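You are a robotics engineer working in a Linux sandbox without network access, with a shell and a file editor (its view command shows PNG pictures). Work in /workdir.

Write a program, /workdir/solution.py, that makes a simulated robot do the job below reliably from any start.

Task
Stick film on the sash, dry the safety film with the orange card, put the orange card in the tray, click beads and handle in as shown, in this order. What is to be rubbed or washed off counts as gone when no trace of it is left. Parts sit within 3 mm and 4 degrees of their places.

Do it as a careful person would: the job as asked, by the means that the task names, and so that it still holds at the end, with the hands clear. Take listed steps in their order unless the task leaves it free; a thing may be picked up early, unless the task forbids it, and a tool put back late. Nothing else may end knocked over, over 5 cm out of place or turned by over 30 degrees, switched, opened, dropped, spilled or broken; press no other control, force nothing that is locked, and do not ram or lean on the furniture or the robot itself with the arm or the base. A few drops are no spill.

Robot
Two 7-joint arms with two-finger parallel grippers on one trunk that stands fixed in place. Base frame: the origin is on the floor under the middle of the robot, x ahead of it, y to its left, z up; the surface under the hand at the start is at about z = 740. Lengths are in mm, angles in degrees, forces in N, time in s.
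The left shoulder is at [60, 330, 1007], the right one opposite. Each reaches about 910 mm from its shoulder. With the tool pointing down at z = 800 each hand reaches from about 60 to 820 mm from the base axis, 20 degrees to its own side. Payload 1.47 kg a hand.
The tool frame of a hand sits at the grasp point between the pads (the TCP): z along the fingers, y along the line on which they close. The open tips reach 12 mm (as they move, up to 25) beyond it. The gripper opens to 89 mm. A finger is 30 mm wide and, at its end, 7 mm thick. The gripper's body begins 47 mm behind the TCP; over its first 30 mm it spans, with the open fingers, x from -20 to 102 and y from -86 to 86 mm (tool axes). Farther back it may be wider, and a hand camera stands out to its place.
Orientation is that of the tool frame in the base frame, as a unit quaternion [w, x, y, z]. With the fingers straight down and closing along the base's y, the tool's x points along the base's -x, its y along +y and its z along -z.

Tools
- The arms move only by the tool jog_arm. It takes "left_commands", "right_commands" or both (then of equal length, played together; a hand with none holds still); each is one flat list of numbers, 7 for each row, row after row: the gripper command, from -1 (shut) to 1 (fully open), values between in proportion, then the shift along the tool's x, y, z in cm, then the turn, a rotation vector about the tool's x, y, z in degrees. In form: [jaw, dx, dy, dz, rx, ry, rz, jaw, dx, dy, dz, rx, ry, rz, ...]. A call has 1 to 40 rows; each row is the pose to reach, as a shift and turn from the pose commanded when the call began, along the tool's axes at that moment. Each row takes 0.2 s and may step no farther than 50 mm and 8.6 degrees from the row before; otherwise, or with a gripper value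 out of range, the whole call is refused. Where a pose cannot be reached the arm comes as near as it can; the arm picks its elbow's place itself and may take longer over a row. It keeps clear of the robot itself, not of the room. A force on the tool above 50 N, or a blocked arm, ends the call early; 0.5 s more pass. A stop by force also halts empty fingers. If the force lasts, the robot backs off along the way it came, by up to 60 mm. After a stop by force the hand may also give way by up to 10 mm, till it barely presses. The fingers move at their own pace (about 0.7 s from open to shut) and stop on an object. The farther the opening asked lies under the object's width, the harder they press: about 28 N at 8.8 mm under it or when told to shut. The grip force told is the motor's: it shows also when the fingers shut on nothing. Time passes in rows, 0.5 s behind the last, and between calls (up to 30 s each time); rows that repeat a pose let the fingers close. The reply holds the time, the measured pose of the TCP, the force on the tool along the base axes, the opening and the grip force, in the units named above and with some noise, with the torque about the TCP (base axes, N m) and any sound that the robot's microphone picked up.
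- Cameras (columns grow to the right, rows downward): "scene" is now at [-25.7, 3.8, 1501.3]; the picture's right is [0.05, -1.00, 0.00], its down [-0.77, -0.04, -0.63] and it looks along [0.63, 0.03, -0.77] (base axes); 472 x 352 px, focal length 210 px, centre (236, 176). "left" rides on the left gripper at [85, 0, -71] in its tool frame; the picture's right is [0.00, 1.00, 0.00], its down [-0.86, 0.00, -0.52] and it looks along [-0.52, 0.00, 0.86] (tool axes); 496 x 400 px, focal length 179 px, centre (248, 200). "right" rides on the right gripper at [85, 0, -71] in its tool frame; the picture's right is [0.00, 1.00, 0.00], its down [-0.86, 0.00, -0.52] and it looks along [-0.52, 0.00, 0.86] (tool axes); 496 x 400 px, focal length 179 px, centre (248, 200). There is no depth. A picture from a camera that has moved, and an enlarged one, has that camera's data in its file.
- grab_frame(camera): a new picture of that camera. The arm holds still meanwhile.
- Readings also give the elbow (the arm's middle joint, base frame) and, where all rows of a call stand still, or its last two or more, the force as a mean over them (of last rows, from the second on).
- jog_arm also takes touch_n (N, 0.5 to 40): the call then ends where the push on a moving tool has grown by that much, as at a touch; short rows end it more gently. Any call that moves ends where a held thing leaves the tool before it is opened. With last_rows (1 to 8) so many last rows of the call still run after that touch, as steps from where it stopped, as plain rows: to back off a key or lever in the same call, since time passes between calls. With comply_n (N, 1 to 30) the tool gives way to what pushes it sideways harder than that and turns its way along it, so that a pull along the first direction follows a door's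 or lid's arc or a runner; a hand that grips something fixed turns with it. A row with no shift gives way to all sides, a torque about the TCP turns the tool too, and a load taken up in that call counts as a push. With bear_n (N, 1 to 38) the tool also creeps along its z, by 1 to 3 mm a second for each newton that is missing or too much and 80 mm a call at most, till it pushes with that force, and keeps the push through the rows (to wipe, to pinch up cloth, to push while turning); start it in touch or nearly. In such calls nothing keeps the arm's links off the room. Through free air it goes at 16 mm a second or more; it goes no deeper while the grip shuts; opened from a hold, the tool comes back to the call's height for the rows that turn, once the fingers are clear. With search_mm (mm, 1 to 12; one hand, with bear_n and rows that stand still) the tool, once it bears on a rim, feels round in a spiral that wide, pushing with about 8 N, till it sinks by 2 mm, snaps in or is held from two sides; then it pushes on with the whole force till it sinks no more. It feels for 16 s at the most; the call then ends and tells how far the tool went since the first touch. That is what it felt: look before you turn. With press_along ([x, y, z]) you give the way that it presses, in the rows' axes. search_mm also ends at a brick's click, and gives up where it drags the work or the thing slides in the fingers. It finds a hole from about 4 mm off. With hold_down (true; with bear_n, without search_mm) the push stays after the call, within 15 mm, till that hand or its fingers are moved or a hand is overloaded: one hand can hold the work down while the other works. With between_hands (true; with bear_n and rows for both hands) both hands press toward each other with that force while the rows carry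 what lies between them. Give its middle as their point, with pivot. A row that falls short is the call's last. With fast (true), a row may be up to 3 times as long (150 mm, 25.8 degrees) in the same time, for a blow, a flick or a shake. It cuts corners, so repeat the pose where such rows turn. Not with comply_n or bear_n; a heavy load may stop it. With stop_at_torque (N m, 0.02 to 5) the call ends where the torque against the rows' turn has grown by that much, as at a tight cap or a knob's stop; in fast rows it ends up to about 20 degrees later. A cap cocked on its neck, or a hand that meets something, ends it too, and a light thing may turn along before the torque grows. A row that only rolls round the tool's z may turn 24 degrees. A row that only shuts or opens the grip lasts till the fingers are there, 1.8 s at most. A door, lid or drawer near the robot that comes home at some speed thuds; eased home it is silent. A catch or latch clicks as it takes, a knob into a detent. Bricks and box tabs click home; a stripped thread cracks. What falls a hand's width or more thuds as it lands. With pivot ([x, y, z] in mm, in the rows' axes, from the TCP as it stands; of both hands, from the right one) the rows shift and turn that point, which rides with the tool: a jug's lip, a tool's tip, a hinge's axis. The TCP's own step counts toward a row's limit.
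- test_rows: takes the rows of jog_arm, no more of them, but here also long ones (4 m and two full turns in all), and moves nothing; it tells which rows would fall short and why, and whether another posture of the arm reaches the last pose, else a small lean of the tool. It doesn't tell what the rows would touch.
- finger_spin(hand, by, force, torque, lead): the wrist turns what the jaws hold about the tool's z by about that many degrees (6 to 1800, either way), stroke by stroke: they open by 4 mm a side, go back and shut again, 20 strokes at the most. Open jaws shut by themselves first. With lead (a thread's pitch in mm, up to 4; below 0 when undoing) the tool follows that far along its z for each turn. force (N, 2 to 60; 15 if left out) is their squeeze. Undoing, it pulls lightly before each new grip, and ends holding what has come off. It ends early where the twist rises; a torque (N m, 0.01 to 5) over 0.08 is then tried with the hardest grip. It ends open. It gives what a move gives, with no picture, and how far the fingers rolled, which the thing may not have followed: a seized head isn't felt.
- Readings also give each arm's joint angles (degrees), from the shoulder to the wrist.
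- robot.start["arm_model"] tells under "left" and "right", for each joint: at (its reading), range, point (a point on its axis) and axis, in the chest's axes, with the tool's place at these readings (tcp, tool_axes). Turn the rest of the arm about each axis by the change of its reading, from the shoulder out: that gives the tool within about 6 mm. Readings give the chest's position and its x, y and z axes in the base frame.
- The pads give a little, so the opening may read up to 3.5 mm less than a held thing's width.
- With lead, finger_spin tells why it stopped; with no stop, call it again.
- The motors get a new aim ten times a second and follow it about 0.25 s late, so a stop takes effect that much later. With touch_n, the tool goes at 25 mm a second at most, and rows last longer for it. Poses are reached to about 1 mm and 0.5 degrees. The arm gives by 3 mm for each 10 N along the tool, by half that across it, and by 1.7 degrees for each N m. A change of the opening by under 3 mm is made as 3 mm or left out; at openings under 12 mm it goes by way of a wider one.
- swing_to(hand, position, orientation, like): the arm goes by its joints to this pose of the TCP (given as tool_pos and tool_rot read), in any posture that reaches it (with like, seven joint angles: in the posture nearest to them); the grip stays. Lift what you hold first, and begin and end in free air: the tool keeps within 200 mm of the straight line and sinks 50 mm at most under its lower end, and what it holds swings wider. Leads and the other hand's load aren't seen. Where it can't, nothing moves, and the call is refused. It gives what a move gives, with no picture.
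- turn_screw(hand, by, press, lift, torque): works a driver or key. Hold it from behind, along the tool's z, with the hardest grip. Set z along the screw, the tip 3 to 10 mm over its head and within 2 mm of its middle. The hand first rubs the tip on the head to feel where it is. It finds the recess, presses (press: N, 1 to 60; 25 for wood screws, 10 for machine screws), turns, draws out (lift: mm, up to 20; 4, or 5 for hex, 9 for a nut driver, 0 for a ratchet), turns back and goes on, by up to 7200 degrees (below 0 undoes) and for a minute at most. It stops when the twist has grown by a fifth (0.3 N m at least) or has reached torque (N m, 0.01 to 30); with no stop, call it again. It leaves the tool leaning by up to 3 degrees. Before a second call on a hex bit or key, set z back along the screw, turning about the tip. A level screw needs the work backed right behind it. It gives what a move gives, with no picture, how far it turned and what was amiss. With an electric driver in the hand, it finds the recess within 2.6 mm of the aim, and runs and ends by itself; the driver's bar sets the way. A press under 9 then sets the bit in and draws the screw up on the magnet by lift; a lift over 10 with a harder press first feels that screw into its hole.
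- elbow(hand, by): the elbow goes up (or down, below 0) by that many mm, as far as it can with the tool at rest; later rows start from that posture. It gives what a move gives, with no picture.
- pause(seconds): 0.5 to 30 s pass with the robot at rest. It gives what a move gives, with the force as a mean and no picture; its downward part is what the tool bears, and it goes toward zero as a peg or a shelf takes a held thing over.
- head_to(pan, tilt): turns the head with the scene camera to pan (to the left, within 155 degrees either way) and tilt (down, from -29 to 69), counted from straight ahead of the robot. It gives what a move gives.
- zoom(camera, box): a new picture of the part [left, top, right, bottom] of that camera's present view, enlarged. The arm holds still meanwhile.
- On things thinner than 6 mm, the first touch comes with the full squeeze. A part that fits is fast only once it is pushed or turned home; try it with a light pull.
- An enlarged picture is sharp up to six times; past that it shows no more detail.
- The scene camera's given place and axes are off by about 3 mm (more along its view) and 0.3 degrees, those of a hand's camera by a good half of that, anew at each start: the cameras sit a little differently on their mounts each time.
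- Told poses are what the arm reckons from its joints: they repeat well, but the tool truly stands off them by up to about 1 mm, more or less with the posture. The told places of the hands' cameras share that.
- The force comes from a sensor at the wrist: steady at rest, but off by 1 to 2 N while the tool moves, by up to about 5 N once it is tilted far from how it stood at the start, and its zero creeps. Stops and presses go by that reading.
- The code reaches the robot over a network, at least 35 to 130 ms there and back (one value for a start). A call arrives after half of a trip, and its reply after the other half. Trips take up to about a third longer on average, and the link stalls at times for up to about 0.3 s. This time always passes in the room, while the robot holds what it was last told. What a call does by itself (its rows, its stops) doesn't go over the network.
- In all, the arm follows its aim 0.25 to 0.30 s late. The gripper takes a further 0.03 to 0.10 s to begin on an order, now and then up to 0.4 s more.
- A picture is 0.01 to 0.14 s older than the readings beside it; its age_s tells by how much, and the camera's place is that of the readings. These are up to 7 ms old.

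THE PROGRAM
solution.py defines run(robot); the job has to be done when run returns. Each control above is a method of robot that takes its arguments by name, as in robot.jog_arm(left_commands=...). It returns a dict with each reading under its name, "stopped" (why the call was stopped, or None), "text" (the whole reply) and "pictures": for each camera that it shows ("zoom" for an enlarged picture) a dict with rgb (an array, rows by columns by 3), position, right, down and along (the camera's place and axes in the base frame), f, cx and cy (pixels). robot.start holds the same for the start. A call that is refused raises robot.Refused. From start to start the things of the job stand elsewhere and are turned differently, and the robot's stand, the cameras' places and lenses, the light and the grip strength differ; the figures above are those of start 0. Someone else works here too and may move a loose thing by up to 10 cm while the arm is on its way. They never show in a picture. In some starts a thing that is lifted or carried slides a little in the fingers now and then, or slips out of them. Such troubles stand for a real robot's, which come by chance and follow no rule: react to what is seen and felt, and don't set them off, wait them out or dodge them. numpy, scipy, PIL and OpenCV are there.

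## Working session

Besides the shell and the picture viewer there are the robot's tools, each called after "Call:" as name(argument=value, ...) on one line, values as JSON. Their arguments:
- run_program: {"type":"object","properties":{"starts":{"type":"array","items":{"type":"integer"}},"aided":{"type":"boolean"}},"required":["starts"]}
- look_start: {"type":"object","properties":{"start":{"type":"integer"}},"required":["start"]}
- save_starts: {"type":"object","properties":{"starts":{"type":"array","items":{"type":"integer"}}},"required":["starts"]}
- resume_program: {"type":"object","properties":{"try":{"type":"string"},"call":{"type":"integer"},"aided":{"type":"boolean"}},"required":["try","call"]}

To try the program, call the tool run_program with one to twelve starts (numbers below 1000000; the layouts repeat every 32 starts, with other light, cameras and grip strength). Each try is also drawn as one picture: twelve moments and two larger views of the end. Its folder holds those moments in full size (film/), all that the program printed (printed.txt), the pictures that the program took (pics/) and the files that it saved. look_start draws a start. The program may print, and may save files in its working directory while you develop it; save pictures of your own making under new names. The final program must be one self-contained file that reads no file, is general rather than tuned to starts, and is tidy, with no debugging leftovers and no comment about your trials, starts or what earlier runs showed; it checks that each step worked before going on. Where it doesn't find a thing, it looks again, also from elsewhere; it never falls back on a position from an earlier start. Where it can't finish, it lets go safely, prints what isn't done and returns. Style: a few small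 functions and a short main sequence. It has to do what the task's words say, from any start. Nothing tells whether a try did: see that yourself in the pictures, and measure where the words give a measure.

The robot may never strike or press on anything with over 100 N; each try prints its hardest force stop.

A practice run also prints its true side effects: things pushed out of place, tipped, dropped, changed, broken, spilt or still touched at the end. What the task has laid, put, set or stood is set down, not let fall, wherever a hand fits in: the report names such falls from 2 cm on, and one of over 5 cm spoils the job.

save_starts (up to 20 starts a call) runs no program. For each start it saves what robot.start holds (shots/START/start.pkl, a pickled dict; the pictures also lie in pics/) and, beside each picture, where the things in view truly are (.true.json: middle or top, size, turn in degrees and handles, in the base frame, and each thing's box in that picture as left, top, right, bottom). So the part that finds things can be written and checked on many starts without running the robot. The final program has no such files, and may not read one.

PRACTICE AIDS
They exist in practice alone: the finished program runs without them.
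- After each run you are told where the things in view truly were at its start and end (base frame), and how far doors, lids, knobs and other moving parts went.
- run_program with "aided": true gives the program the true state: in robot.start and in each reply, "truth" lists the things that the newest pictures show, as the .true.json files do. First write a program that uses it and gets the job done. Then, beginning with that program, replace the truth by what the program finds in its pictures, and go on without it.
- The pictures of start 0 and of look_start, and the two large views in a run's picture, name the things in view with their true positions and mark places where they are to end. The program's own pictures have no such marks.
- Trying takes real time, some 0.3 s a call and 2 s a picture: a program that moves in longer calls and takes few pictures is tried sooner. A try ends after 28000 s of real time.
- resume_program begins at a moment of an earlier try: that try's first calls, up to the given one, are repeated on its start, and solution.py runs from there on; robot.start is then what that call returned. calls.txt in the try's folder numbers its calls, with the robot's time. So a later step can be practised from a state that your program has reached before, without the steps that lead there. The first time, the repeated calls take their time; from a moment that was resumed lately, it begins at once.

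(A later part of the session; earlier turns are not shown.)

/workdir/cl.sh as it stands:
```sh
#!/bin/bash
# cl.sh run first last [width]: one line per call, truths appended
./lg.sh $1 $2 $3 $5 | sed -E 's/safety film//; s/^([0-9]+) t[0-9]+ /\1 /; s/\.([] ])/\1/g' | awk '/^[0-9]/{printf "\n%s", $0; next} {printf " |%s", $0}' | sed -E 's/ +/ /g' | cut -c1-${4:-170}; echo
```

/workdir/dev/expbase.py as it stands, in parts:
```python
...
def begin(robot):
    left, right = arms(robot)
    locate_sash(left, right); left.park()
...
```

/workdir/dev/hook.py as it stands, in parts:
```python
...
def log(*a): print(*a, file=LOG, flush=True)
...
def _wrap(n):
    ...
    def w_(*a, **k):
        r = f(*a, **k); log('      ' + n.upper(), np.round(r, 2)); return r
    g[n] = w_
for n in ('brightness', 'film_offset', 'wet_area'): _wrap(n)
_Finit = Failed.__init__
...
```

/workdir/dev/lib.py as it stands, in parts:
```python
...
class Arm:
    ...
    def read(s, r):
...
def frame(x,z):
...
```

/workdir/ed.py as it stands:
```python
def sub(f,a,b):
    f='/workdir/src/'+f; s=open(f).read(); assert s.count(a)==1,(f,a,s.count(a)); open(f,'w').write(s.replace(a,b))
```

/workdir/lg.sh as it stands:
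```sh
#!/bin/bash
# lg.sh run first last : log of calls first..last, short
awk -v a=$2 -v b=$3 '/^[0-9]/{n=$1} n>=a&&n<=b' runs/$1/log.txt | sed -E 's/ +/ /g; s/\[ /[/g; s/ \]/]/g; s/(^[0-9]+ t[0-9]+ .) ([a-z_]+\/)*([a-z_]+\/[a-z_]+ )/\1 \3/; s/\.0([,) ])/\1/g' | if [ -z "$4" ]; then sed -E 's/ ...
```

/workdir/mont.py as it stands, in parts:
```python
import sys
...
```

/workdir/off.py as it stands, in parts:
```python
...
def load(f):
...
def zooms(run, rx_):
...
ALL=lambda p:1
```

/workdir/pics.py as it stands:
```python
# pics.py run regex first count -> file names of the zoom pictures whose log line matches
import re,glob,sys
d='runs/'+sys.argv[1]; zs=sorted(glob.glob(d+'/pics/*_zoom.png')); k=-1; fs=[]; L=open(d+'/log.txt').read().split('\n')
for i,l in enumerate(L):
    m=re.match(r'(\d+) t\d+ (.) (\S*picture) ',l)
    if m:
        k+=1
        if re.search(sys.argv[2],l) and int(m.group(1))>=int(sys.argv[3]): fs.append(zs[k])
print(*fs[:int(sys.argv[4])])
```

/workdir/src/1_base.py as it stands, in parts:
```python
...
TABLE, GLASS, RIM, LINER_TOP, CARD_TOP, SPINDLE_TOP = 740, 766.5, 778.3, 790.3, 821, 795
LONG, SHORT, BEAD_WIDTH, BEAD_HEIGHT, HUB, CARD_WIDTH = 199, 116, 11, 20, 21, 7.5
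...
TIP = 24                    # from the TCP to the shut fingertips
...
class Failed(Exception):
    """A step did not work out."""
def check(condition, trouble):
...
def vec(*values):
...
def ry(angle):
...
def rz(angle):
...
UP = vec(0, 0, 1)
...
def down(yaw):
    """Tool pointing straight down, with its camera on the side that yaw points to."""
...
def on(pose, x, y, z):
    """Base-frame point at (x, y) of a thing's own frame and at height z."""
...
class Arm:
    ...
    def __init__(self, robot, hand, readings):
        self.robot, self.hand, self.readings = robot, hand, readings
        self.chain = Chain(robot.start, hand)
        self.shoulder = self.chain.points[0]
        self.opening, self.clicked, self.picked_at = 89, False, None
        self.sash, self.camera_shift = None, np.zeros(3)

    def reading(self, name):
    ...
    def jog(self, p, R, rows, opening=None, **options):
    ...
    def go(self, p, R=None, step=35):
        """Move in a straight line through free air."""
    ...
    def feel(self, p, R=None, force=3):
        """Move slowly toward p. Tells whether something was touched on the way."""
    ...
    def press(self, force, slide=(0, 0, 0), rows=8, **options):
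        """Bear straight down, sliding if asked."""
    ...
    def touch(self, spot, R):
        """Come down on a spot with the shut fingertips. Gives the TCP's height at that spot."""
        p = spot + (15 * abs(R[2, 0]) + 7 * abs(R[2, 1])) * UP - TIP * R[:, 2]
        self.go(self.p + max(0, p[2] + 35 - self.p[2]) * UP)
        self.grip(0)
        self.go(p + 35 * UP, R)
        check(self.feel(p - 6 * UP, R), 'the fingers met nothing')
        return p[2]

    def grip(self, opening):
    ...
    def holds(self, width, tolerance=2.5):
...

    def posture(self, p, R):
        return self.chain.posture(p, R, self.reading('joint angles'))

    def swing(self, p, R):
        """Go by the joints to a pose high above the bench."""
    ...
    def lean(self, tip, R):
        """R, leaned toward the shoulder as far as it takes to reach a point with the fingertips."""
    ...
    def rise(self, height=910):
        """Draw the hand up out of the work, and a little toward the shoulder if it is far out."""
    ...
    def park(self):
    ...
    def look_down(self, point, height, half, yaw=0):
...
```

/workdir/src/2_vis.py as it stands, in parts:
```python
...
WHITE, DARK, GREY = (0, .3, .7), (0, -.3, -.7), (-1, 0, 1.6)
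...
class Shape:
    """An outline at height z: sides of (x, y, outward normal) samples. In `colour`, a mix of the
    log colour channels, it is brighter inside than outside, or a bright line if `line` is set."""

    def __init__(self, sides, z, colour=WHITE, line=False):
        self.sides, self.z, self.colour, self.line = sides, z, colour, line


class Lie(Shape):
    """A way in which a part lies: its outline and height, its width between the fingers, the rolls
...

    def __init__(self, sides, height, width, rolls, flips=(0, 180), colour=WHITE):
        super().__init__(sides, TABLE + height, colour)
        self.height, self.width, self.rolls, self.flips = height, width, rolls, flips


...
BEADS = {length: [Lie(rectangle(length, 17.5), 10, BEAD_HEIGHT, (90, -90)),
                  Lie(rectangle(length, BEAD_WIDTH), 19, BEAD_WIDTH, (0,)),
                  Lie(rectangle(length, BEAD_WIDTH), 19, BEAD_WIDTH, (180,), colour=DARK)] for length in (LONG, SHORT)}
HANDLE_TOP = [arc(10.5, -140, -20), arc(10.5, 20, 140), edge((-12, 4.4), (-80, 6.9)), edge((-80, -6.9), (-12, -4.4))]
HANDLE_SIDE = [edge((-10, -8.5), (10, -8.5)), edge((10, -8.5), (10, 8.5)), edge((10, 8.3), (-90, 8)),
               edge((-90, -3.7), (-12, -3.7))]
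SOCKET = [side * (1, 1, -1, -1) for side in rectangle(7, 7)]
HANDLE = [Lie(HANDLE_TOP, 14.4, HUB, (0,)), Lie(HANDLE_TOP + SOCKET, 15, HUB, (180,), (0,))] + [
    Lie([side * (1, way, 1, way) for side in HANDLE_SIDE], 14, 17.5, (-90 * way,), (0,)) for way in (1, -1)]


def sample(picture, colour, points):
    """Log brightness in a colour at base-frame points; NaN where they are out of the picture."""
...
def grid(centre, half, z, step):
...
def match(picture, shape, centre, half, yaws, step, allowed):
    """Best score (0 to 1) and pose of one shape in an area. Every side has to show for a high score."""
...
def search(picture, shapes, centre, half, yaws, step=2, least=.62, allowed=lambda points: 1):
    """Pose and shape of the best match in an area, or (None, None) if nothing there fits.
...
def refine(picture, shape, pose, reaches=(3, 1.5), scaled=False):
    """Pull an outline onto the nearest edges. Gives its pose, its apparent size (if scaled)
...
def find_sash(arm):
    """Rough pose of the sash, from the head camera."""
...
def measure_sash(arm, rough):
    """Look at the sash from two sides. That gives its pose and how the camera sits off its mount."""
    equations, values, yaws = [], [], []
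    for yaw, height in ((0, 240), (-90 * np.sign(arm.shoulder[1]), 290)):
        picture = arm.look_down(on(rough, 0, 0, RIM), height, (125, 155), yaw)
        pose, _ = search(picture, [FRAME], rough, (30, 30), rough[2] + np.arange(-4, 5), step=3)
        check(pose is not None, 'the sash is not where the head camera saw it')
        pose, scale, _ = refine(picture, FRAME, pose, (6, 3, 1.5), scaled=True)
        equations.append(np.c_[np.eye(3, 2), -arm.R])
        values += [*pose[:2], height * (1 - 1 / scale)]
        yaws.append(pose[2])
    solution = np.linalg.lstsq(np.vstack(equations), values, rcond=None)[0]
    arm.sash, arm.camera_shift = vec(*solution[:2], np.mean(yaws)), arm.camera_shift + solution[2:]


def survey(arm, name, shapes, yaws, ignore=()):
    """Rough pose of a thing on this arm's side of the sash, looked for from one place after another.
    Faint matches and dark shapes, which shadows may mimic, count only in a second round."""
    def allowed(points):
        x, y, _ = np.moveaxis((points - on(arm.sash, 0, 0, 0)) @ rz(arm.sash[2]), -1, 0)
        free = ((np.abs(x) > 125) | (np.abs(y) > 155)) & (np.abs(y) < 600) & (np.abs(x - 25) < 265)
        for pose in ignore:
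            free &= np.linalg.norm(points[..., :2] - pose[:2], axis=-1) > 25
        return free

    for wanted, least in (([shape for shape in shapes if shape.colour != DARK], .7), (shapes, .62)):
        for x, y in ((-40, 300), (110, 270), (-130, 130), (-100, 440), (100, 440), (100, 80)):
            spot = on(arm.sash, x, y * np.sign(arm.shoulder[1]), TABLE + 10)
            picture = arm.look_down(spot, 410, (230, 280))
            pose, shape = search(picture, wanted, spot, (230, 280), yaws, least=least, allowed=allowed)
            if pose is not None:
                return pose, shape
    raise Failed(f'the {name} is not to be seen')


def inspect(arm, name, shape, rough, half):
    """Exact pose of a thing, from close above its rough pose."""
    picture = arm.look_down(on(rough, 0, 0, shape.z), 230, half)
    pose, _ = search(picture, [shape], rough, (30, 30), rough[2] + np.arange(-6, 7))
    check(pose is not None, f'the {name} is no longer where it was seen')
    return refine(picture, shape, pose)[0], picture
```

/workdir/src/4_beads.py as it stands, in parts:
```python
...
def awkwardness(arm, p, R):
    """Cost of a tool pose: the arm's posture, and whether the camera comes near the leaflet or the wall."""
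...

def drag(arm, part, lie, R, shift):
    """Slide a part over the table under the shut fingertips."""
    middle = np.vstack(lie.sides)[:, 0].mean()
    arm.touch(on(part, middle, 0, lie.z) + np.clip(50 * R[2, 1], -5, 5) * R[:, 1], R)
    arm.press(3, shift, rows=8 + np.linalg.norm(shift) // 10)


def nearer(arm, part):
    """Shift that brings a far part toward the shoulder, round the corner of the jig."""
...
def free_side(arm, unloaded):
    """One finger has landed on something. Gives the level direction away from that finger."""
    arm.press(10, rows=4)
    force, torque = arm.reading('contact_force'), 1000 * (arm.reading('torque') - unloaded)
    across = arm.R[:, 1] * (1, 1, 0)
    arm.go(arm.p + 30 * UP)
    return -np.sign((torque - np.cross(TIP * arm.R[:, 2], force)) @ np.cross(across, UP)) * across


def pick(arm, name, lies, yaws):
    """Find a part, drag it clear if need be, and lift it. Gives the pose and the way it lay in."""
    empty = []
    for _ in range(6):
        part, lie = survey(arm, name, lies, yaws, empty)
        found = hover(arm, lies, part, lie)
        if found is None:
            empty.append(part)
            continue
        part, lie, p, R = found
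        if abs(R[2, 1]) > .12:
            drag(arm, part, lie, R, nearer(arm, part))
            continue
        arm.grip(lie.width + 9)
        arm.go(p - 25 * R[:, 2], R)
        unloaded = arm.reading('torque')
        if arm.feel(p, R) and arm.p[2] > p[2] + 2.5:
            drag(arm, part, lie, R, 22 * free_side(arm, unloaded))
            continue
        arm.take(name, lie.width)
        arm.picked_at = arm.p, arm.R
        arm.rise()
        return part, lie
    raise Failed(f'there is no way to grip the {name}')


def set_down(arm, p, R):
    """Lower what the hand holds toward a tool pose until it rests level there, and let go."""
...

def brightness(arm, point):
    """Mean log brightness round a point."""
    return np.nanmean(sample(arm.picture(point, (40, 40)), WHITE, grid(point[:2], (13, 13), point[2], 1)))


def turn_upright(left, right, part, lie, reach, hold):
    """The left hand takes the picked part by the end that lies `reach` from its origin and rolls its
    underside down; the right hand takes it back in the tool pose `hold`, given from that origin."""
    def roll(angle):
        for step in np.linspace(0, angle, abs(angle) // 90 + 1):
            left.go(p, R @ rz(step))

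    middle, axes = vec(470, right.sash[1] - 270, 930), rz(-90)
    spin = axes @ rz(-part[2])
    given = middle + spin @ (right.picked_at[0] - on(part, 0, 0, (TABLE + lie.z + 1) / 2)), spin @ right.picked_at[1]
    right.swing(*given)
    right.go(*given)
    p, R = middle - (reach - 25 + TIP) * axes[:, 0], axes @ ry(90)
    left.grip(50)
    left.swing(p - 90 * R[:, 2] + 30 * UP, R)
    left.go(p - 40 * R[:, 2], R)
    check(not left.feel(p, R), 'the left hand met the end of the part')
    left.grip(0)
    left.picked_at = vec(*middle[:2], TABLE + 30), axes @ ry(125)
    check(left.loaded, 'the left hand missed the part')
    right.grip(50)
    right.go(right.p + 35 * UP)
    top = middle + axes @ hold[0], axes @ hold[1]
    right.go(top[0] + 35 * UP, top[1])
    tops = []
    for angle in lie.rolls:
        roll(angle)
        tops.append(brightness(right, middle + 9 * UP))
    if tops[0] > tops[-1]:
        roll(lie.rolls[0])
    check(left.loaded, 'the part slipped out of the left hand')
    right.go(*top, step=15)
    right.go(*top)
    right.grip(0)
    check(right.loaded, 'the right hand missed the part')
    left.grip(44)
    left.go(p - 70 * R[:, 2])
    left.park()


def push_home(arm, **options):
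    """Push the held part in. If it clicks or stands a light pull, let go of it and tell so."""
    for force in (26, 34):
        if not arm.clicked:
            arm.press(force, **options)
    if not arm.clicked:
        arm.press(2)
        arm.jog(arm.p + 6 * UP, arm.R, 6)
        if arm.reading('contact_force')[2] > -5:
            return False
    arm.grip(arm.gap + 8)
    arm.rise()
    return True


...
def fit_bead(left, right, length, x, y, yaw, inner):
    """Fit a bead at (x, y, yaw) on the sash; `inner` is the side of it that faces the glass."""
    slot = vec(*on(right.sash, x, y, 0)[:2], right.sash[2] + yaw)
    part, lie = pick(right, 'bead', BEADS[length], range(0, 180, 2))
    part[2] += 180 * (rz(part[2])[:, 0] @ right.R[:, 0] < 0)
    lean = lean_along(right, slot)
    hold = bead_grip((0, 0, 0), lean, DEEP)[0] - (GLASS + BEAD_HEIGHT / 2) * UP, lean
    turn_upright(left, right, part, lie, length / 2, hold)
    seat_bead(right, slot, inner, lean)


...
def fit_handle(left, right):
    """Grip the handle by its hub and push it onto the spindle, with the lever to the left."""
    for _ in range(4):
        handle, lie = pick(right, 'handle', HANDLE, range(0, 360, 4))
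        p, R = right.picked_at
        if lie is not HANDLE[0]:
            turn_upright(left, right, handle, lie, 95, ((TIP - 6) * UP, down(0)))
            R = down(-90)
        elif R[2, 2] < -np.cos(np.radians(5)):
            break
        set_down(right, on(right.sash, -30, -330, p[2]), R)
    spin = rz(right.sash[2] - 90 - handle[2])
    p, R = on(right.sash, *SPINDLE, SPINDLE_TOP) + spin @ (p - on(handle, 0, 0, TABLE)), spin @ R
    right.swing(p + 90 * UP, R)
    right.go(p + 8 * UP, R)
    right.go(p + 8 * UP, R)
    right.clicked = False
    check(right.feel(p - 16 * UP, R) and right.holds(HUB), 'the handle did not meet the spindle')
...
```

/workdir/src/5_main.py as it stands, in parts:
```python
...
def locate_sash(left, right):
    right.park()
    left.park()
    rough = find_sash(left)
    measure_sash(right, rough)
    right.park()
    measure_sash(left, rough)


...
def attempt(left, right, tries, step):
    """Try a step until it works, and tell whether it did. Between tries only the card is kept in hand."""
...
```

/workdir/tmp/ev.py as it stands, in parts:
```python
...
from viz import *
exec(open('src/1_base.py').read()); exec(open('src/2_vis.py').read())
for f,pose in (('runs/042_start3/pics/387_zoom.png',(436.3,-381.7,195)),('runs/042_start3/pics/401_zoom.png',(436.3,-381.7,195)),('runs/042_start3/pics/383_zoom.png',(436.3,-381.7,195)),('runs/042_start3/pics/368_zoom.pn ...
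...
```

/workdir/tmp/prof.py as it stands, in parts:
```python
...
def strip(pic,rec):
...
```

View /workdir/tmp/m.png

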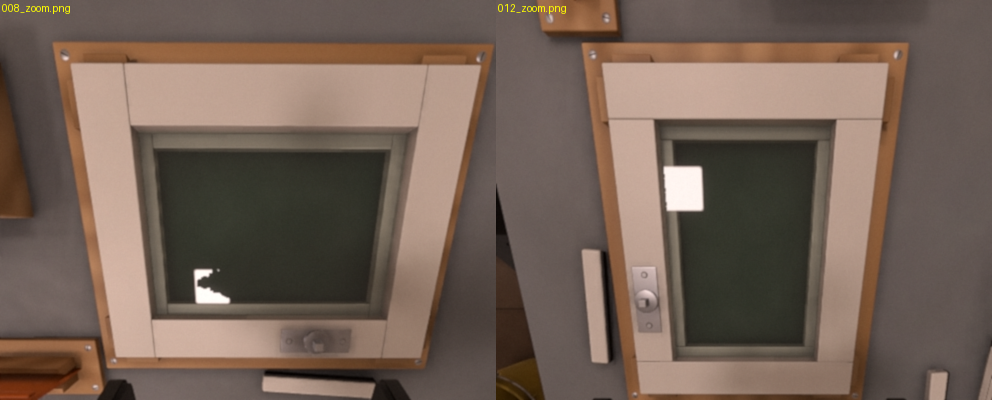

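```bash
cd /workdir && ./cl.sh 047_start72 1 600 250 | grep -B7 "FAILED the .* is not between" ; echo; ./cl.sh 047_start73 1 600 250 | grep -B7 "FAILED the .* is not between"; echo; ./cl.sh 047_start72 484 580 170 | grep -E "drag|touch/feel|hover/picture|set_down|take"
```

```text
286 r hover/swing [507.7 -392.8 896.1] F [0 0 0] gap 59.5 
287 r hover/go [508.4 -393.5 831.2] F [0 0 0] gap 59.5 
288 r hover/picture [508.4 -393.5 831.2] F [0 0 0] gap 59.5 | match 0.92 [509.1 -393 24] 750 | match 0.19 [495.1 -398 27] 759 | match 0.55 [522.1 -401 26] 759 | refine [509.25 -393.71 24.86] 1 1.0
289 r pick/grip [508.4 -393.5 831.1] F [0 0 0] gap 28.5 
290 r pick/go [509.4 -393.4 790.6] F [0 0 0] gap 28.5 | T short bead (512, -453, 745) -66 90 (740, 751) rel [-23 55 46]
291 r pick/feel {'t': 3} [509.2 -393.9 766.7] F [0 0 0] gap 28.5 | T short bead (512, -465, 745) -66 90 (740, 751) rel [-28 66 21]
292 r take/grip [509.1 -393.8 766.6] F [0 0 0] gap 0 
293 r take/grip [509.1 -393.7 766.6] F [0 0 0] gap 28.8 | FAILED the bead is not between the fingers
--
571 r hover/swing [730.3 -451.5 896.3] F [0 0 0] gap 60.2 
572 r hover/go [729.6 -450.1 830.9] F [0 0 0] gap 60.2 
573 r hover/picture [729.6 -450.1 830.9] F [0 0 0] gap 60.2 | match 0.24 [749.1 -464 236] 754.4 | match 0.08 [728.1 -453 233] 755 | match 0.56 [729.1 -454 236] 754 | match 0.75 [728.1 -453 231] 754 | refine [728.7 -454.59 231.52] 1 0.66
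574 r pick/grip [729.6 -450.2 830.8] F [0 0 0] gap 25.9 
575 r pick/go [730 -454.2 791] F [0 0 0] gap 25.9 
576 r pick/feel {'t': 3} [728.1 -454.4 766] F [0 0 0] gap 25.9 
577 r take/grip [727.8 -454.3 766.1] F [0 0 0] gap 14.7 | T sash handle (756, -418, 749) 52 0 (740, 758) rel [-46 0 17]
578 r take/grip [727.8 -454.3 766] F [0 0 0] gap 26.9 | FAILED the handle is not between the fingers

138 r hover/swing [558 -446.2 895.7] F [0 0 0] gap 60.1 
139 r hover/go [558.2 -445.4 831.7] F [0 0 0] gap 60.5 
140 r hover/picture [558.2 -445.4 831.7] F [0 0 0] gap 60.5 | match 0.93 [558.1 -446.7 102] 750 | match 0.22 [563.1 -465.7 103] 759 | match 0.40 [569.1 -446.7 101] 759 | refine [557.93 -446.52 102.32] 1 1.0
141 r pick/grip [557.9 -445.2 831.3] F [0 0 0] gap 29.2 
142 r pick/go [558.7 -446.1 791.4] F [0 0 0] gap 29.2 | T long bead (526, -448, 745) -77 90 (740, 751) rel [-5 33 46]
143 r pick/feel {'t': 3} [557.1 -446.9 765.1] F [0 0 0] gap 29.2 | T long bead (463, -449, 745) -77 90 (740, 751) rel [-18 92 21]
144 r take/grip [557.2 -446.9 765.2] F [0 0 0] gap 0 
145 r take/grip [557.2 -447.1 766.1] F [0 0 0] gap 28.9 | FAILED the bead is not between the fingers

499 r hover/picture [826.5 -384.9 831.7] F [0 0 -1] gap 60.2 | match 0.79 [865.1 -388 72] 754.4 | match 0.26 [865.1 -389 71] 755 | match 0.56 [863.1 -388 76] 754 | match 
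503 r touch/feel {'t': 3} [850.5 -417.7 777.3] F [0 0 0] gap 0 TOUCH
504 r drag/press {'b': 3} [734.5 -408.9 765.4] F [2 0 3] gap 0 | T sash handle (849, -426, 749) 70 0 (740, 758) rel [-14 -97 63]
517 r hover/picture [825.5 -384.3 832.8] F [0 0 -1] gap 60.2 | match 0.79 [862.1 -388 69] 754.4 | match 0.34 [861.1 -390 69] 755 | match 0.52 [863.1 -389 70] 754 | match 
521 r touch/feel {'t': 3} [846.3 -418 777.4] F [-1 -1 1] gap 0 | FAILED the fingers met nothing
538 r hover/picture [823.7 -384.5 832] F [0 0 -1] gap 60.2 | match 0.77 [861.1 -388 67] 754.4 | match 0.29 [860.1 -390 67] 755 | match 0.60 [861.1 -388 69] 754 | match 0.
542 r touch/feel {'t': 3} [845 -418 777.9] F [0 -1 1] gap 0 | FAILED the fingers met nothing
559 r hover/picture [824.5 -384 833.6] F [0 -1 0] gap 60.2 | match 0.79 [859.1 -388 64] 754.4 | match 0.37 [859.1 -390 61] 755 | match 0.60 [860.1 -388 65] 754 | match 0.
563 r touch/feel {'t': 3} [840.4 -418.3 778] F [0 0 1] gap 0 TOUCH
564 r drag/press {'b': 3} [729.1 -409.2 774.9] F [0 0 0] gap 0 | T sash handle (755, -418, 749) 54 0 (740, 758) rel [1 -16 34]
573 r hover/picture [729.6 -450.1 830.9] F [0 0 0] gap 60.2 | match 0.24 [749.1 -464 236] 754.4 | match 0.08 [728.1 -453 233] 755 | match 0.56 [729.1 -454 236] 754 | matc
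577 r take/grip [727.8 -454.3 766.1] F [0 0 0] gap 14.7 | T sash handle (756, -418, 749) 52 0 (740, 758) rel [-46 0 17]
578 r take/grip [727.8 -454.3 766] F [0 0 0] gap 26.9 | FAILED the handle is not between the fingers
```

```bash
cd /workdir && cat > t1.py <<'E'
from off import *
for run in sorted(x.split('/')[1] for x in glob.glob('runs/04[1-7]*')):
    if not glob.glob(f'runs/{run}/log.txt'): continue
    L=open(f'runs/{run}/log.txt').read()
    t=set(int(x) for x in re.findall(r'T sash handle \([-\d., ]*, 7[45]\d\.0\) \S+ (\d+)',L))
    if max(t,default=0)>20:
        print(run,t)
        for f,ls in zooms(run,'survey|hover'):
            if any('754.4' in l for l in ls): print('   ',f[-12:],re.search('survey|hover',ls[0]).group(0),[re.sub(' +',' ',l[12:]) for l in ls if 'match' in l])
E
python3 t1.py
```

```text
042_start3 {0, 90}
    364_zoom.png survey ['0.84 [ 526.3 -423.2 316. ] 754.4']
    368_zoom.png hover ['0.89 [ 525.8 -423.7 315. ] 754.4']
    383_zoom.png survey ['0.77 [ 438.3 -381.2 196. ] 754.4']
    387_zoom.png hover ['0.55 [ 436.3 -381.7 193. ] 754.4']
    396_zoom.png survey ['0.76 [ 438.3 -381.2 196. ] 754.4']
    401_zoom.png hover ['0.54 [ 436.3 -381.7 193. ] 754.4']
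045_start9 {0, 179, 176}
    307_zoom.png survey ['0.84 [ 469.5 -266.6 256. ] 754.4', '0.78 [ 775.5 -282.6 104. ] 754', '0.81 [ 775.5 -282.6 100. ] 754']
    311_zoom.png hover ['0.92 [ 469.5 -266.6 258. ] 754.4', '0.58 [ 469.5 -264.6 261. ] 754', '0.67 [ 470.5 -266.6 257. ] 754']
046_start65 {0, 176, 175}
    389_zoom.png survey ['0.45 [ 352.6 -573.1 4. ] 754.4', '0.21 [ 362.6 -329.1 332. ] 755', '0.41 [ 470.6 -257.1 184. ] 754', '0.41 [ 700.6 -257.1 356. ] 754']
    393_zoom.png survey ['0.80 [ 776.4 -376.4 104. ] 754.4', '0.32 [ 846.4 -584.4 260. ] 755', '0.58 [ 776.4 -376.4 104. ] 754', '0.59 [ 854.4 -530.4 80. ] 754']
    397_zoom.png hover ['0.84 [ 776.4 -377.4 104. ] 754.4', '0.18 [ 772.4 -395.4 112. ] 755', '0.56 [ 777.4 -377.4 105. ] 754', '0.61 [ 776.4 -376.4 102. ] 754']
    411_zoom.png survey ['0.85 [ 640.6 -579.1 292. ] 754.4', '0.56 [ 640.6 -577.1 292. ] 755', '0.75 [ 640.6 -579.1 296. ] 754', '0.68 [ 642.6 -579.1 292. ] 754']
    416_zoom.png hover ['0.96 [ 637.6 -574.1 293. ] 754.4', '0.92 [ 637.6 -575.1 293. ] 755', '0.74 [ 636.6 -576.1 294. ] 754', '0.75 [ 638.6 -574.1 291. ] 754']
    454_zoom.png survey ['0.86 [ 562.6 -433.1 272. ] 754.4', '0.21 [ 362.6 -327.1 32. ] 755', '0.74 [ 562.6 -351.1 92. ] 754', '0.75 [ 562.6 -351.1 88. ] 754']
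    458_zoom.png hover ['0.90 [ 561.6 -434.1 270. ] 754.4', '0.22 [ 565.6 -447.1 275. ] 755', '0.61 [ 559.6 -435.1 270. ] 754', '0.62 [ 563.6 -431.1 270. ] 754']
```

```bash
cd /workdir && grep "T sash handle" runs/046_start65/log.txt | sed -E 's/ +/ /g' | cut -c15-80 | awk 'NR%2==0' | head -20; python3 mont.py tmp/m.png 3 0.75 runs/042_start3/pics/{383,387}_zoom.png runs/046_start65/pics/{416,454}_zoom.png $(python3 pics.py 047_start72 'survey|hover' 566 2)
```

```text
 (787.0, -418.0, 778.0) 104.0 0 (769.0, 787.0) rel [43. -0. 20.]
 (624.0, -538.0, 747.0) -69.0 175 (734.0, 760.0) rel [118. -36. 18
 (624.0, -538.0, 777.0) -68.0 176 (765.0, 790.0) rel [-40. -1. 21.
 (471.0, -331.0, 928.0) -91.0 176 (916.0, 941.0) rel [-40. -1. 21.
 (471.0, -331.0, 928.0) -91.0 175 (914.0, 941.0) rel [ 2. 2. 54.]
 (470.0, -331.0, 927.0) -90.0 176 (914.0, 940.0) rel [-41. 1. 21.]
 (474.0, -331.0, 930.0) -95.0 90 (920.0, 941.0) rel [ 4. 0. 54.]
 (470.0, -331.0, 934.0) -90.0 5 (921.0, 947.0) rel [-40. -0. 14.]
 (470.0, -331.0, 934.0) -90.0 4 (920.0, 947.0) rel [167. 782. 119.
 (561.0, -391.0, 749.0) -90.0 0 (740.0, 758.0) rel [-39. -1. 17.]
 (563.0, -391.0, 749.0) -91.0 0 (740.0, 758.0) rel [43. 2. 17.]
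 (561.0, -390.0, 893.0) -91.0 0 (884.0, 902.0) rel [43. 1. 17.]
 (503.0, -99.0, 810.0) -91.0 3 (798.0, 821.0) rel [43. 2. 19.]
 (503.0, -98.0, 793.0) -91.0 3 (781.0, 805.0) rel [43. 2. 20.]
```

View /workdir/tmp/m.png

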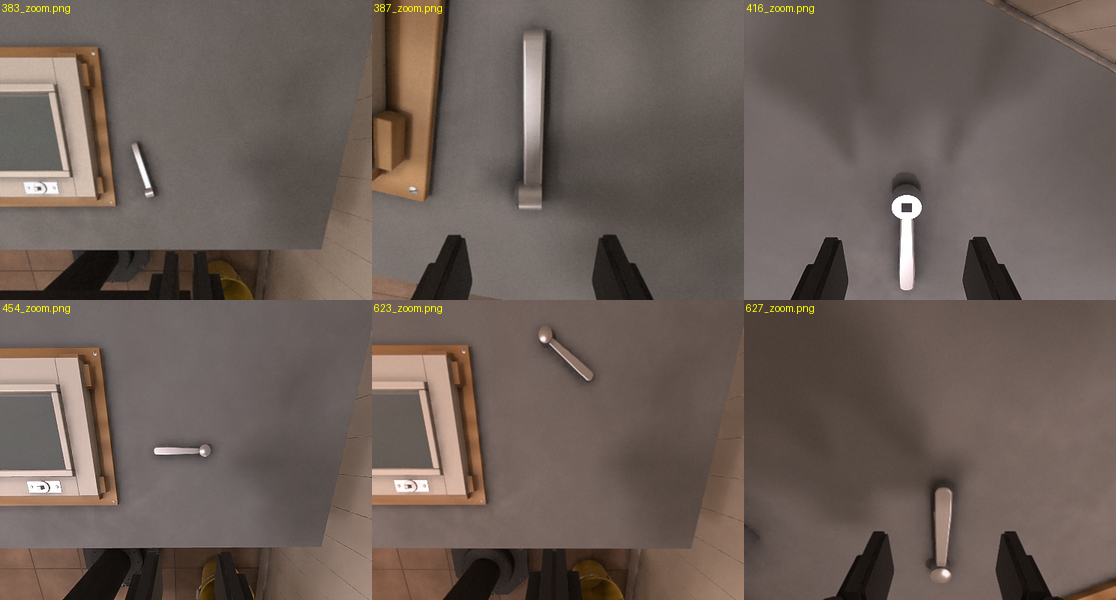

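```bash
cd /workdir && python3 - <<'E'
from ed import sub
f='1_base.py'
sub(f,'''        """Come down on a spot with the shut fingertips. Gives the TCP's height at that spot."""''',
'''        """Come down on a spot with the shut fingertips. Gives the TCP's height that is due there."""''')
sub(f,"self.feel(p - 6 * UP, R)","self.feel(p - 12 * UP, R)")
f='2_vis.py'
sub(f,'''    log colour channels, it is brighter inside than outside, or a bright line if `line` is set."""

    def __init__(self, sides, z, colour=WHITE, line=False):
        self.sides, self.z, self.colour, self.line = sides, z, colour, line
''','''    log colour channels, it is brighter inside than outside, or a bright line if `line` is set."""

    def __init__(self, sides, z, colour=WHITE, line=False, usual=True):
        self.sides, self.z, self.colour, self.line, self.usual = sides, z, colour, line, usual
''')
sub(f,'''    def __init__(self, sides, height, width, rolls, flips=(0, 180), colour=WHITE):
        super().__init__(sides, TABLE + height, colour)
''','''    def __init__(self, sides, height, width, rolls, flips=(0, 180), **options):
        super().__init__(sides, TABLE + height, **options)
''')
sub(f,'''(180,), colour=DARK)] for length in (LONG, SHORT)}''','''(180,), colour=DARK, usual=False)]
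         for length in (LONG, SHORT)}''')
sub(f,'''HANDLE = [Lie(HANDLE_TOP, 14.4, HUB, (0,)), Lie(HANDLE_TOP + SOCKET, 15, HUB, (180,), (0,))] + [
    Lie([side * (1, way, 1, way) for side in HANDLE_SIDE], 14, 17.5, (-90 * way,), (0,)) for way in (1, -1)]''',
'''HANDLE = [Lie(HANDLE_TOP, 14.4, HUB, (0,)),
          Lie(HANDLE_TOP + SOCKET, 15, HUB, (180,), (0,), usual=False),
          Lie(HANDLE_SIDE, 14, 17.5, (-90,), (0,), usual=False),
          Lie([side * (1, -1, 1, -1) for side in HANDLE_SIDE], 14, 17.5, (90,), (0,), usual=False)]''')
sub(f,"Faint matches and dark shapes, which shadows may mimic, count only in a second round.","Faint matches and unusual shapes count only in a second round.")
sub(f,"if shape.colour != DARK]","if shape.usual]")
sub(f,"(125, 155), yaw)","(135, 165), yaw)")
sub(f,'''        yaws.append(pose[2])
''','''        yaws.append(pose[2])
        rough = pose
''')
sub(f,"'the sash is not where the head camera saw it'","'the sash is not where it was seen'")
f='4_beads.py'
sub(f,'''def drag(arm, part, lie, R, shift):
    """Slide a part over the table under the shut fingertips."""
    middle = np.vstack(lie.sides)[:, 0].mean()
    arm.touch(on(part, middle, 0, lie.z) + np.clip(50 * R[2, 1], -5, 5) * R[:, 1], R)
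    arm.press(3, shift, rows=8 + np.linalg.norm(shift) // 10)
''','''def drag(arm, part, lie, R, shift, room=False):
    """Slide a part over the table under the shut fingertips. If there is room behind the part
    and it is to go crosswise, hook the fingertips behind it instead."""
    spot, across = on(part, np.vstack(lie.sides)[:, 0].mean(), 0, lie.z), rz(part[2])[:, 1]
    if room and abs(shift @ across) > .7 * np.linalg.norm(shift):
        back = -26 * np.sign(shift @ across) * across
        spot, shift = spot + back - lie.height * UP, shift - back / 2
        R = arm.lean(spot, down(part[2] + 180 * (rz(part[2])[:, 0] @ R[:, 0] < 0)))
    else:
        spot += np.clip(50 * R[2, 1], -5, 5) * R[:, 1]
    arm.touch(spot, R)
    arm.press(3, shift, rows=8 + np.linalg.norm(shift) // 10)
''')
sub(f,"drag(arm, part, lie, R, nearer(arm, part))","drag(arm, part, lie, R, nearer(arm, part), room=True)")
sub('5_main.py','''    rough = find_sash(left)
    measure_sash(right, rough)
    right.park()
    measure_sash(left, rough)
''','''    measure_sash(right, find_sash(right))
    right.park()
    measure_sash(left, right.sash)
''')
E
cat > t1.py <<'E'
from off import *
a=load('runs/042_start3/pics/387_zoom.png')
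for s in HANDLE:
    r=match(a,s,(436,-382),(20,20),193+np.arange(-8,9),1,ALL); print(r,refine(a,s,r[1]))
E
python3 t1.py; grep "T sash handle" runs/042_start3/log.txt | tail -1
./exp.sh <<'E'
def run(robot):
    left, right = begin(robot)
    attempt(left, right, 3, lambda: fit_handle(left, right))
E
```

```text
(np.float32(0.5182524), array([ 439., -380.,  194.])) (array([ 438.94, -382.22,  195.56]), np.float64(1.0), np.float64(0.72))
(np.float32(0.2670778), array([ 427., -386.,  196.])) (array([ 427.08, -385.05,  194.91]), np.float64(1.0), np.float64(0.5151515151515151))
(np.float32(0.8775574), array([ 438., -381.,  197.])) (array([ 439.14, -380.41,  196.12]), np.float64(1.0), np.float64(0.9811320754716981))
(np.float32(0.572436), array([ 438., -382.,  193.])) (array([ 439.54, -382.1 ,  193.58]), np.float64(1.0), np.float64(0.6981132075471698))
      T sash handle (478.0, -368.0, 749.0) -164.0 90 (736.0, 761.0) rel [ 22.  53. 162.]
```

Call:
run_program(starts=[72,78,104,65], aided=true)

```text
start 72: the program ran to its end; ended at 188 s after 120 calls; force stops 0; side effects: none; picture: runs/048_start72/film.png
truly, at the start (base frame, mm): safety film middle [694.0, 210.0, 790.0], turned -90.0 degrees; orange card middle [513.0, 135.0, 785.0], turned -90.0 degrees; tray top [546.0, 328.0, 744.0], turned -84.0 degrees; long bead middle [562.0, -286.0, 745.0], turned 0.0 degrees; short bead middle [686.0, -490.0, 745.0], turned 42.0 degrees; long bead middle [818.0, -237.0, 745.0], turned -82.0 degrees; short bead middle [509.0, -394.0, 745.0], turned -65.0 degrees; sash handle middle [864.0, -429.0, 749.0], turned 79.0 degrees; small sash middle [640.0, -100.0, 773.0], turned -90.0 degrees
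truly, at the end (base frame, mm): safety film middle [694.0, 210.0, 790.0], turned -90.0 degrees; orange card middle [513.0, 135.0, 785.0], turned -90.0 degrees; tray top [546.0, 328.0, 744.0], turned -84.0 degrees; long bead middle [434.0, -361.0, 745.0], turned -86.0 degrees; short bead middle [686.0, -490.0, 745.0], turned 42.0 degrees; long bead middle [818.0, -237.0, 745.0], turned -82.0 degrees; short bead middle [509.0, -394.0, 745.0], turned -65.0 degrees; sash handle middle [864.0, -429.0, 749.0], turned 79.0 degrees; drip tray middle [546.0, 328.0, 751.0], turned -84.0 degrees
At 59 s: the left hand met the end of the part.
At 114 s: the left hand met the end of the part.
While freeing the right hand: stopped (right hand): the held thing left the tool; the commanded pose is now the measured one.
At 158 s: the left hand met the end of the part.

start 78: the program ran to its end; ended at 58 s after 39 calls; force stops 0; side effects: none; picture: runs/048_start78/film.png
truly, at the start (base frame, mm): safety film middle [644.0, 210.0, 790.0], turned -90.0 degrees; orange card middle [463.0, 135.0, 785.0], turned -90.0 degrees; tray top [512.0, 303.0, 744.0], turned -71.0 degrees; long bead middle [523.0, -483.0, 745.0], turned 153.0 degrees; short bead middle [721.0, -379.0, 745.0], turned 139.0 degrees; long bead middle [810.0, -322.0, 745.0], turned -85.0 degrees; short bead middle [441.0, -155.0, 745.0], turned -4.0 degrees; sash handle middle [512.0, -385.0, 749.0], turned -180.0 degrees; drip tray middle [512.0, 303.0, 751.0], turned -71.0 degrees; small sash middle [590.0, -100.0, 773.0], turned -90.0 degrees
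truly, at the end (base frame, mm): safety film middle [644.0, 210.0, 790.0], turned -90.0 degrees; orange card middle [463.0, 135.0, 785.0], turned -90.0 degrees; tray top [512.0, 303.0, 744.0], turned -71.0 degrees; long bead middle [523.0, -483.0, 745.0], turned 153.0 degrees; short bead middle [721.0, -379.0, 745.0], turned 139.0 degrees; long bead middle [810.0, -322.0, 745.0], turned -85.0 degrees; short bead middle [441.0, -155.0, 745.0], turned -4.0 degrees; sash handle middle [501.0, -98.0, 794.0], turned -90.0 degrees; small sash middle [590.0, -100.0, 773.0], turned -90.0 degrees; drip tray middle [512.0, 303.0, 751.0], turned -71.0 degrees; sash leaflet middle [946.0, -96.0, 873.0], turned -89.0 degrees

start 104: the program ran to its end; ended at 156 s after 115 calls; force stops 0; side effects: none; picture: runs/048_start104/film.png
truly, at the start (base frame, mm): safety film middle [694.0, 210.0, 790.0], turned -90.0 degrees; orange card middle [513.0, 135.0, 785.0], turned -90.0 degrees; tray top [546.0, 328.0, 744.0], turned -84.0 degrees; long bead middle [562.0, -286.0, 745.0], turned 0.0 degrees; short bead middle [687.0, -490.0, 745.0], turned 42.0 degrees; long bead middle [818.0, -237.0, 745.0], turned -82.0 degrees; short bead middle [509.0, -393.0, 745.0], turned -65.0 degrees; sash handle middle [864.0, -429.0, 749.0], turned 79.0 degrees; small sash middle [640.0, -100.0, 773.0], turned -90.0 degrees; drip tray middle [546.0, 328.0, 751.0], turned -84.0 degrees
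truly, at the end (base frame, mm): safety film middle [694.0, 210.0, 790.0], turned -90.0 degrees; orange card middle [513.0, 135.0, 785.0], turned -90.0 degrees; tray top [546.0, 328.0, 744.0], turned -84.0 degrees; long bead middle [563.0, -284.0, 745.0], turned -14.0 degrees; short bead middle [687.0, -490.0, 745.0], turned 42.0 degrees; long bead middle [818.0, -237.0, 745.0], turned -82.0 degrees; short bead middle [509.0, -393.0, 745.0], turned -65.0 degrees; sash handle middle [864.0, -429.0, 749.0], turned 79.0 degrees; drip tray middle [546.0, 328.0, 751.0], turned -84.0 degrees
At 67 s: the handle is not between the fingers.
At 108 s: the handle is not between the fingers.
At 143 s: the handle is not between the fingers.

start 65: the program ran to its end; ended at 446 s after 324 calls; force stops 0; side effects: none; picture: runs/048_start65/film.png
truly, at the start (base frame, mm): safety film middle [644.0, 210.0, 790.0], turned -90.0 degrees; orange card middle [463.0, 135.0, 785.0], turned -90.0 degrees; tray top [458.0, 302.0, 744.0], turned -87.0 degrees; long bead middle [491.0, -311.0, 745.0], turned -4.0 degrees; short bead middle [538.0, -455.0, 745.0], turned -3.0 degrees; long bead middle [738.0, -444.0, 750.0], turned -94.0 degrees; short bead middle [439.0, -118.0, 745.0], turned -1.0 degrees; sash handle middle [788.0, -418.0, 749.0], turned 104.0 degrees; drip tray middle [458.0, 302.0, 751.0], turned -87.0 degrees; small sash middle [590.0, -100.0, 773.0], turned -90.0 degrees
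truly, at the end (base frame, mm): safety film middle [644.0, 210.0, 790.0], turned -90.0 degrees; orange card middle [463.0, 135.0, 785.0], turned -90.0 degrees; tray top [458.0, 302.0, 744.0], turned -87.0 degrees; long bead middle [478.0, -310.0, 745.0], turned -46.0 degrees; short bead middle [567.0, -382.0, 770.0], turned -178.0 degrees; long bead middle [736.0, -444.0, 750.0], turned -93.0 degrees; short bead middle [567.0, -383.0, 750.0], turned -178.0 degrees; sash handle middle [602.0, -112.0, 773.0], turned 54.0 degrees; drip tray middle [458.0, 302.0, 751.0], turned -87.0 degrees
At 88 s: the left hand met the end of the part.
At 358 s: stopped (right hand): the held thing left the tool; the commanded pose is now the measured one.
At 434 s: the handle is not between the fingers.
```

```bash
cd /workdir && cat > slips.py <<'E'
import re,glob,sys
for d in sorted(glob.glob('runs/'+sys.argv[1])):
    try: L=open(d+'/log.txt').read().split('\n')
    except: continue
    calls=[i for i,l in enumerate(L) if re.match(r'\d',l)]
    for k,i in enumerate(calls):
        if 'left the tool' in L[i] or 'thud' in L[i]:
            sh=lambda l: re.sub(r' +',' ',re.sub(r'F .*','',l)).replace('fit_bead/','')
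            P=lambda l: re.sub(r' +',' ',re.search(r'\[.*?\]',l).group(0))
            T=[l for l in L[i+1:calls[min(k+8,len(calls)-1)]] if l.strip().startswith('T ')][:1]
            print(d[5:],'from',P(L[calls[k-1]]),'->',sh(L[i]),'thud' if 'thud' in L[i] else '',re.sub(r' rel.*','',T[0].strip()) if T else '')
E
python3 slips.py '04[2-8]*'
```

```text
042_start3 from [ 526.1 -422.9 909.6] -> 333 t509 r fit_handle/swing [ 512.7 -324.6 912.1]  thud T sash handle (478.0, -368.0, 749.0) -164.0 90 (736.0, 761.0)
043_start8 from [ 810. -238.3 769.8] -> 194 t307 r pick/grip [ 809.9 -237.8 768.6]   T long bead (837.0, -234.0, 745.0) -76.0 90 (740.0, 751.0)
044_start38 from [ 557.5 -243.1 909.8] -> 148 t229 r turn_upright/swing [ 494.8 -262.7 943.9]  thud T long bead (501.0, -261.0, 745.0) 111.0 90 (740.0, 751.0)
044_start40 from [ 507.4 -392.7 909.7] -> 286 t428 r turn_upright/swing [ 473.9 -370.6 947.6]  thud T short bead (474.0, -371.0, 746.0) 9.0 90 (741.0, 752.0)
044_start45 from [ 726. -475.5 772.9] -> 208 t326 r pick/rise/go [ 726.5 -475.6 804.2]   T long bead (727.0, -474.0, 750.0) -93.0 0 (740.0, 760.0)
044_start46 from [621.5 -99.6 906.7] -> 170 t272 r seat_bead/go [648.4 -85.2 836.7]   T long bead (641.0, -78.0, 787.0) 21.0 6 (767.0, 806.0)
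044_start47 from [ 620.9 -243.7 915.1] -> 334 t518 r seat_bead/go [ 649.2 -238.7 844.3]   T short bead (654.0, -240.0, 788.0) -93.0 12 (767.0, 810.0)
045_start9 from [ 700.6 -332.4 910.8] -> 325 t522 r turn_upright/swing [ 624.4 -307.2 942. ]  thud 
046_start64 from [ 438.5 -337.7 910.1] -> 257 t391 r turn_upright/swing [ 454.5 -353.5 929.2]  thud T short bead (450.0, -332.0, 745.0) 85.0 90 (740.0, 751.0)
046_start64 from [424.3 -87. 910.4] -> 333 t500 r turn_upright/swing [ 473. -348.8 948. ]  thud T short bead (473.0, -347.0, 746.0) -157.0 90 (740.0, 751.0)
046_start65 from [ 698.5 -371.7 910.5] -> 358 t548 r fit_handle/set_down/swing [ 545.9 -430.9 919.8]   T sash handle (624.0, -538.0, 747.0) -69.0 175 (734.0, 760.0)
047_start72 from [ 678.4 -491.4 910.3] -> 367 t572 r turn_upright/swing [ 629.6 -462.9 931.7]  thud T short bead (656.0, -467.0, 745.0) 6.0 90 (740.0, 751.0)
047_start76 from [ 532.7 -257.7 796.1] -> 329 t489 r pick/rise/go [ 533.1 -258.1 910. ]  thud T short bead (542.0, -307.0, 748.0) 96.0 81 (740.0, 755.0)
047_start76 from [ 546. -340.9 909.9] -> 365 t530 r turn_upright/swing [ 488.7 -323.3 944.9]  thud T short bead (487.0, -325.0, 750.0) -149.0 180 (740.0, 760.0)
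048_start65 from [ 581.3 -328.5 898.7] -> 70 t95 r free_hands/set_down/press {'b': 14} [ 584.4 -324.6 878.5]   T long bead (514.0, -265.0, 885.0) -44.0 87 (850.0, 921.0)
048_start65 from [ 584.4 -324.6 878.5] -> 71 t96 r free_hands/set_down/grip [ 582.9 -324.8 878.3]  thud T long bead (480.0, -314.0, 745.0) -43.0 90 (740.0, 751.0)
048_start65 from [ 698.7 -371.5 910.9] -> 255 t358 r fit_handle/swing [ 542. -167.4 913.2]  thud T sash handle (602.0, -112.0, 773.0) 54.0 176 (761.0, 786.0)
048_start72 from [ 472.1 -236.9 929.1] -> 72 t116 r free_hands/set_down/swing [ 635.7 -308.8 928.9]  thud T long bead (440.0, -362.0, 745.0) -90.0 90 (740.0, 751.0)
```

```bash
cd /workdir && python3 - <<'E'
from ed import sub
f='1_base.py'
sub(f,"self.sash, self.camera_shift = None, np.zeros(3)","self.sash, self.bare_sash, self.camera_shift = None, None, np.zeros(3)")
sub(f,'''    def posture(self, p, R):
        return self.chain''','''    def is_fast(self):
        """Try the held thing with a light pull."""
        self.jog(self.p + 6 * UP, self.R, 6)
        return self.reading('contact_force')[2] < -5

    def posture(self, p, R):
        return self.chain''')
f='2_vis.py'
sub(f,'''def inspect(arm,''','''def sash_view(arm):
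    """Log brightness of the sash from above, on a millimetre grid in its own frame."""
    picture = arm.look_down(on(arm.sash, 0, 0, RIM), 380, (140, 170))
    points = on(arm.sash, 0, 0, 0) + grid((0, 0), (118, 148), RIM + 8, 1) @ rz(arm.sash[2]).T
    return cv2.GaussianBlur(np.nan_to_num(sample(picture, WHITE, points)), (7, 7), 1.2)


def fallen_part(arm):
    """Pose of a long thing on the sash that was not there before, or None."""
    change = np.uint8(np.clip(128 + 100 * (sash_view(arm) - arm.bare_sash), 0, 255))
    mask = np.uint8(cv2.absdiff(change, cv2.medianBlur(change, 61)) > 16)
    mask = cv2.morphologyEx(mask, cv2.MORPH_OPEN, np.ones((2, 2)))
    _, labels, stats, _ = cv2.connectedComponentsWithStats(cv2.dilate(mask, np.ones((15, 15))))
    if len(stats) < 2:
        return None
    points = np.argwhere(mask & (labels == 1 + np.argmax(stats[1:, cv2.CC_STAT_AREA]))) - (118, 148)
    centre, sides, angle = cv2.minAreaRect(np.float32(points))
    if len(points) < 200 or min(sides) < 8:
        return None
    return vec(*on(arm.sash, *centre, 0)[:2], arm.sash[2] + angle + 90 * (sides[1] > sides[0]))


def inspect(arm,''')
f='4_beads.py'
sub(f,'''    if not arm.clicked:
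        arm.press(2)
        arm.jog(arm.p + 6 * UP, arm.R, 6)
        if arm.reading('contact_force')[2] > -5:
            return False
    arm.grip(arm.gap + 8)
    arm.rise()
''','''    if not arm.clicked:
        arm.press(2)
        if not arm.is_fast():
            return False
    arm.grip(arm.gap + 8)
    arm.rise()
    arm.bare_sash = None
''')
sub(f,'''    across = arm.R[:, 1] * (1, 1, 0)
    arm.go(arm.p + 30 * UP)
''','''    across = arm.R[:, 1] * (1, 1, 0)
    arm.press(1, rows=4)
''')
sub(f,'''def brightness(arm''','''def clear_sash(arm):
    """Note how the sash looks before a part is fetched. At a later try, take what has fallen on it
    since back to the table, going by feel as its height is not known."""
    if arm.bare_sash is None or arm.picked_at is None:
        arm.bare_sash = sash_view(arm)
        return
    for along in (0, 0, 25, -25, 0):
        part = fallen_part(arm)
        if part is None:
            return
        spot = on(part, along, 0, GLASS + 1)
        R = min((arm.lean(spot, down(part[2] + flip)) for flip in (0, 180)), key=lambda R: awkwardness(arm, spot + TIP * UP, R))
        p = spot - TIP * R[:, 2]
        arm.grip(38)
        arm.swing(p + 120 * UP, R)
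        arm.go(p + 55 * UP, R)
        unloaded = arm.reading('torque')
        away = free_side(arm, unloaded) if arm.feel(p, R) else np.zeros(3)
        arm.grip(0)
        if arm.holds(16, 8) and not arm.is_fast():
            set_down(arm, *arm.picked_at)
        else:
            arm.grip(38)
            arm.go(p + 55 * UP)
            arm.touch(spot + 8 * UP, R)
            arm.press(3, 20 * away)


def brightness(arm''')
sub(f,'''    middle, axes = vec(470, right.sash[1] - 270, 930), rz(-90)''','''    middle, axes = vec(max(470, right.sash[0] - 120), right.sash[1] - 270, 930), rz(-90)''')
sub(f,'''    check(not left.feel(p, R), 'the left hand met the end of the part')
    left.grip(0)
    left.picked_at = vec(*middle[:2], TABLE + 30), axes @ ry(125)
    check(left.loaded, 'the left hand missed the part')
''','''    if not left.feel(p, R):
        left.grip(0)
    if not left.loaded:
        withdraw()
        raise Failed('the left hand missed the part')
    left.picked_at = vec(*p[:2], TABLE + 30), axes @ ry(125)
''')
sub(f,'''    left.grip(44)
    left.go(p - 70 * R[:, 2])
    left.park()
''','''    withdraw()
''')
sub(f,'''            left.go(p, R @ rz(step))

''','''            left.go(p, R @ rz(step))

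    def withdraw():
        left.grip(44)
        left.go(p - 70 * R[:, 2])
        left.park()

''')
sub(f,'''    slot = vec(*on(right.sash, x, y, 0)[:2], right.sash[2] + yaw)
''','''    slot = vec(*on(right.sash, x, y, 0)[:2], right.sash[2] + yaw)
    clear_sash(right)
''')
sub(f,'''with the lever to the left."""
''','''with the lever to the left."""
    clear_sash(right)
''')
sub('1_base.py','''        self.go(self.p + max(0, p[2] + 35 - self.p[2]) * UP)
''','''        self.go(self.p + max(10, p[2] + 35 - self.p[2]) * UP)
''')
E
./exp.sh <<'E'
def run(robot):
    left, right = begin(robot)
    rng = np.random.default_rng(int(abs(right.sash[0] * 1000)) % 1000)
    attempt(left, right, 3, lambda: fit_bead(left, right, LONG, 64.5, 0, -90, -1))
    for k, L in enumerate((LONG, SHORT, LONG, SHORT)):
        def drop():
            right.bare_sash = None
            clear_sash(right)
            pick(right, 'bead', BEADS[L], range(0, 180, 2))
            right.swing(on(right.sash, rng.uniform(-90, 30), rng.uniform(-140, 20), rng.uniform(860, 910)), down(rng.uniform(-90, 10)))
            right.grip(50); right.park()
            log('      DROPPED')
        attempt(left, right, 2, drop)
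        attempt(left, right, 1, lambda: clear_sash(right))
E
sed -i "s/for n in ('brightness', 'film_offset', 'wet_area'): _wrap(n)/for n in ('brightness', 'film_offset', 'wet_area', 'fallen_part', 'free_side'): _wrap(n)/; s/log('      ' + n.upper(), np.round(r, 2))/log('      ' + n.upper(), None if r is None else np.round(r, 2))/" dev/hook.py solution.py
```

```text
(no output)
```

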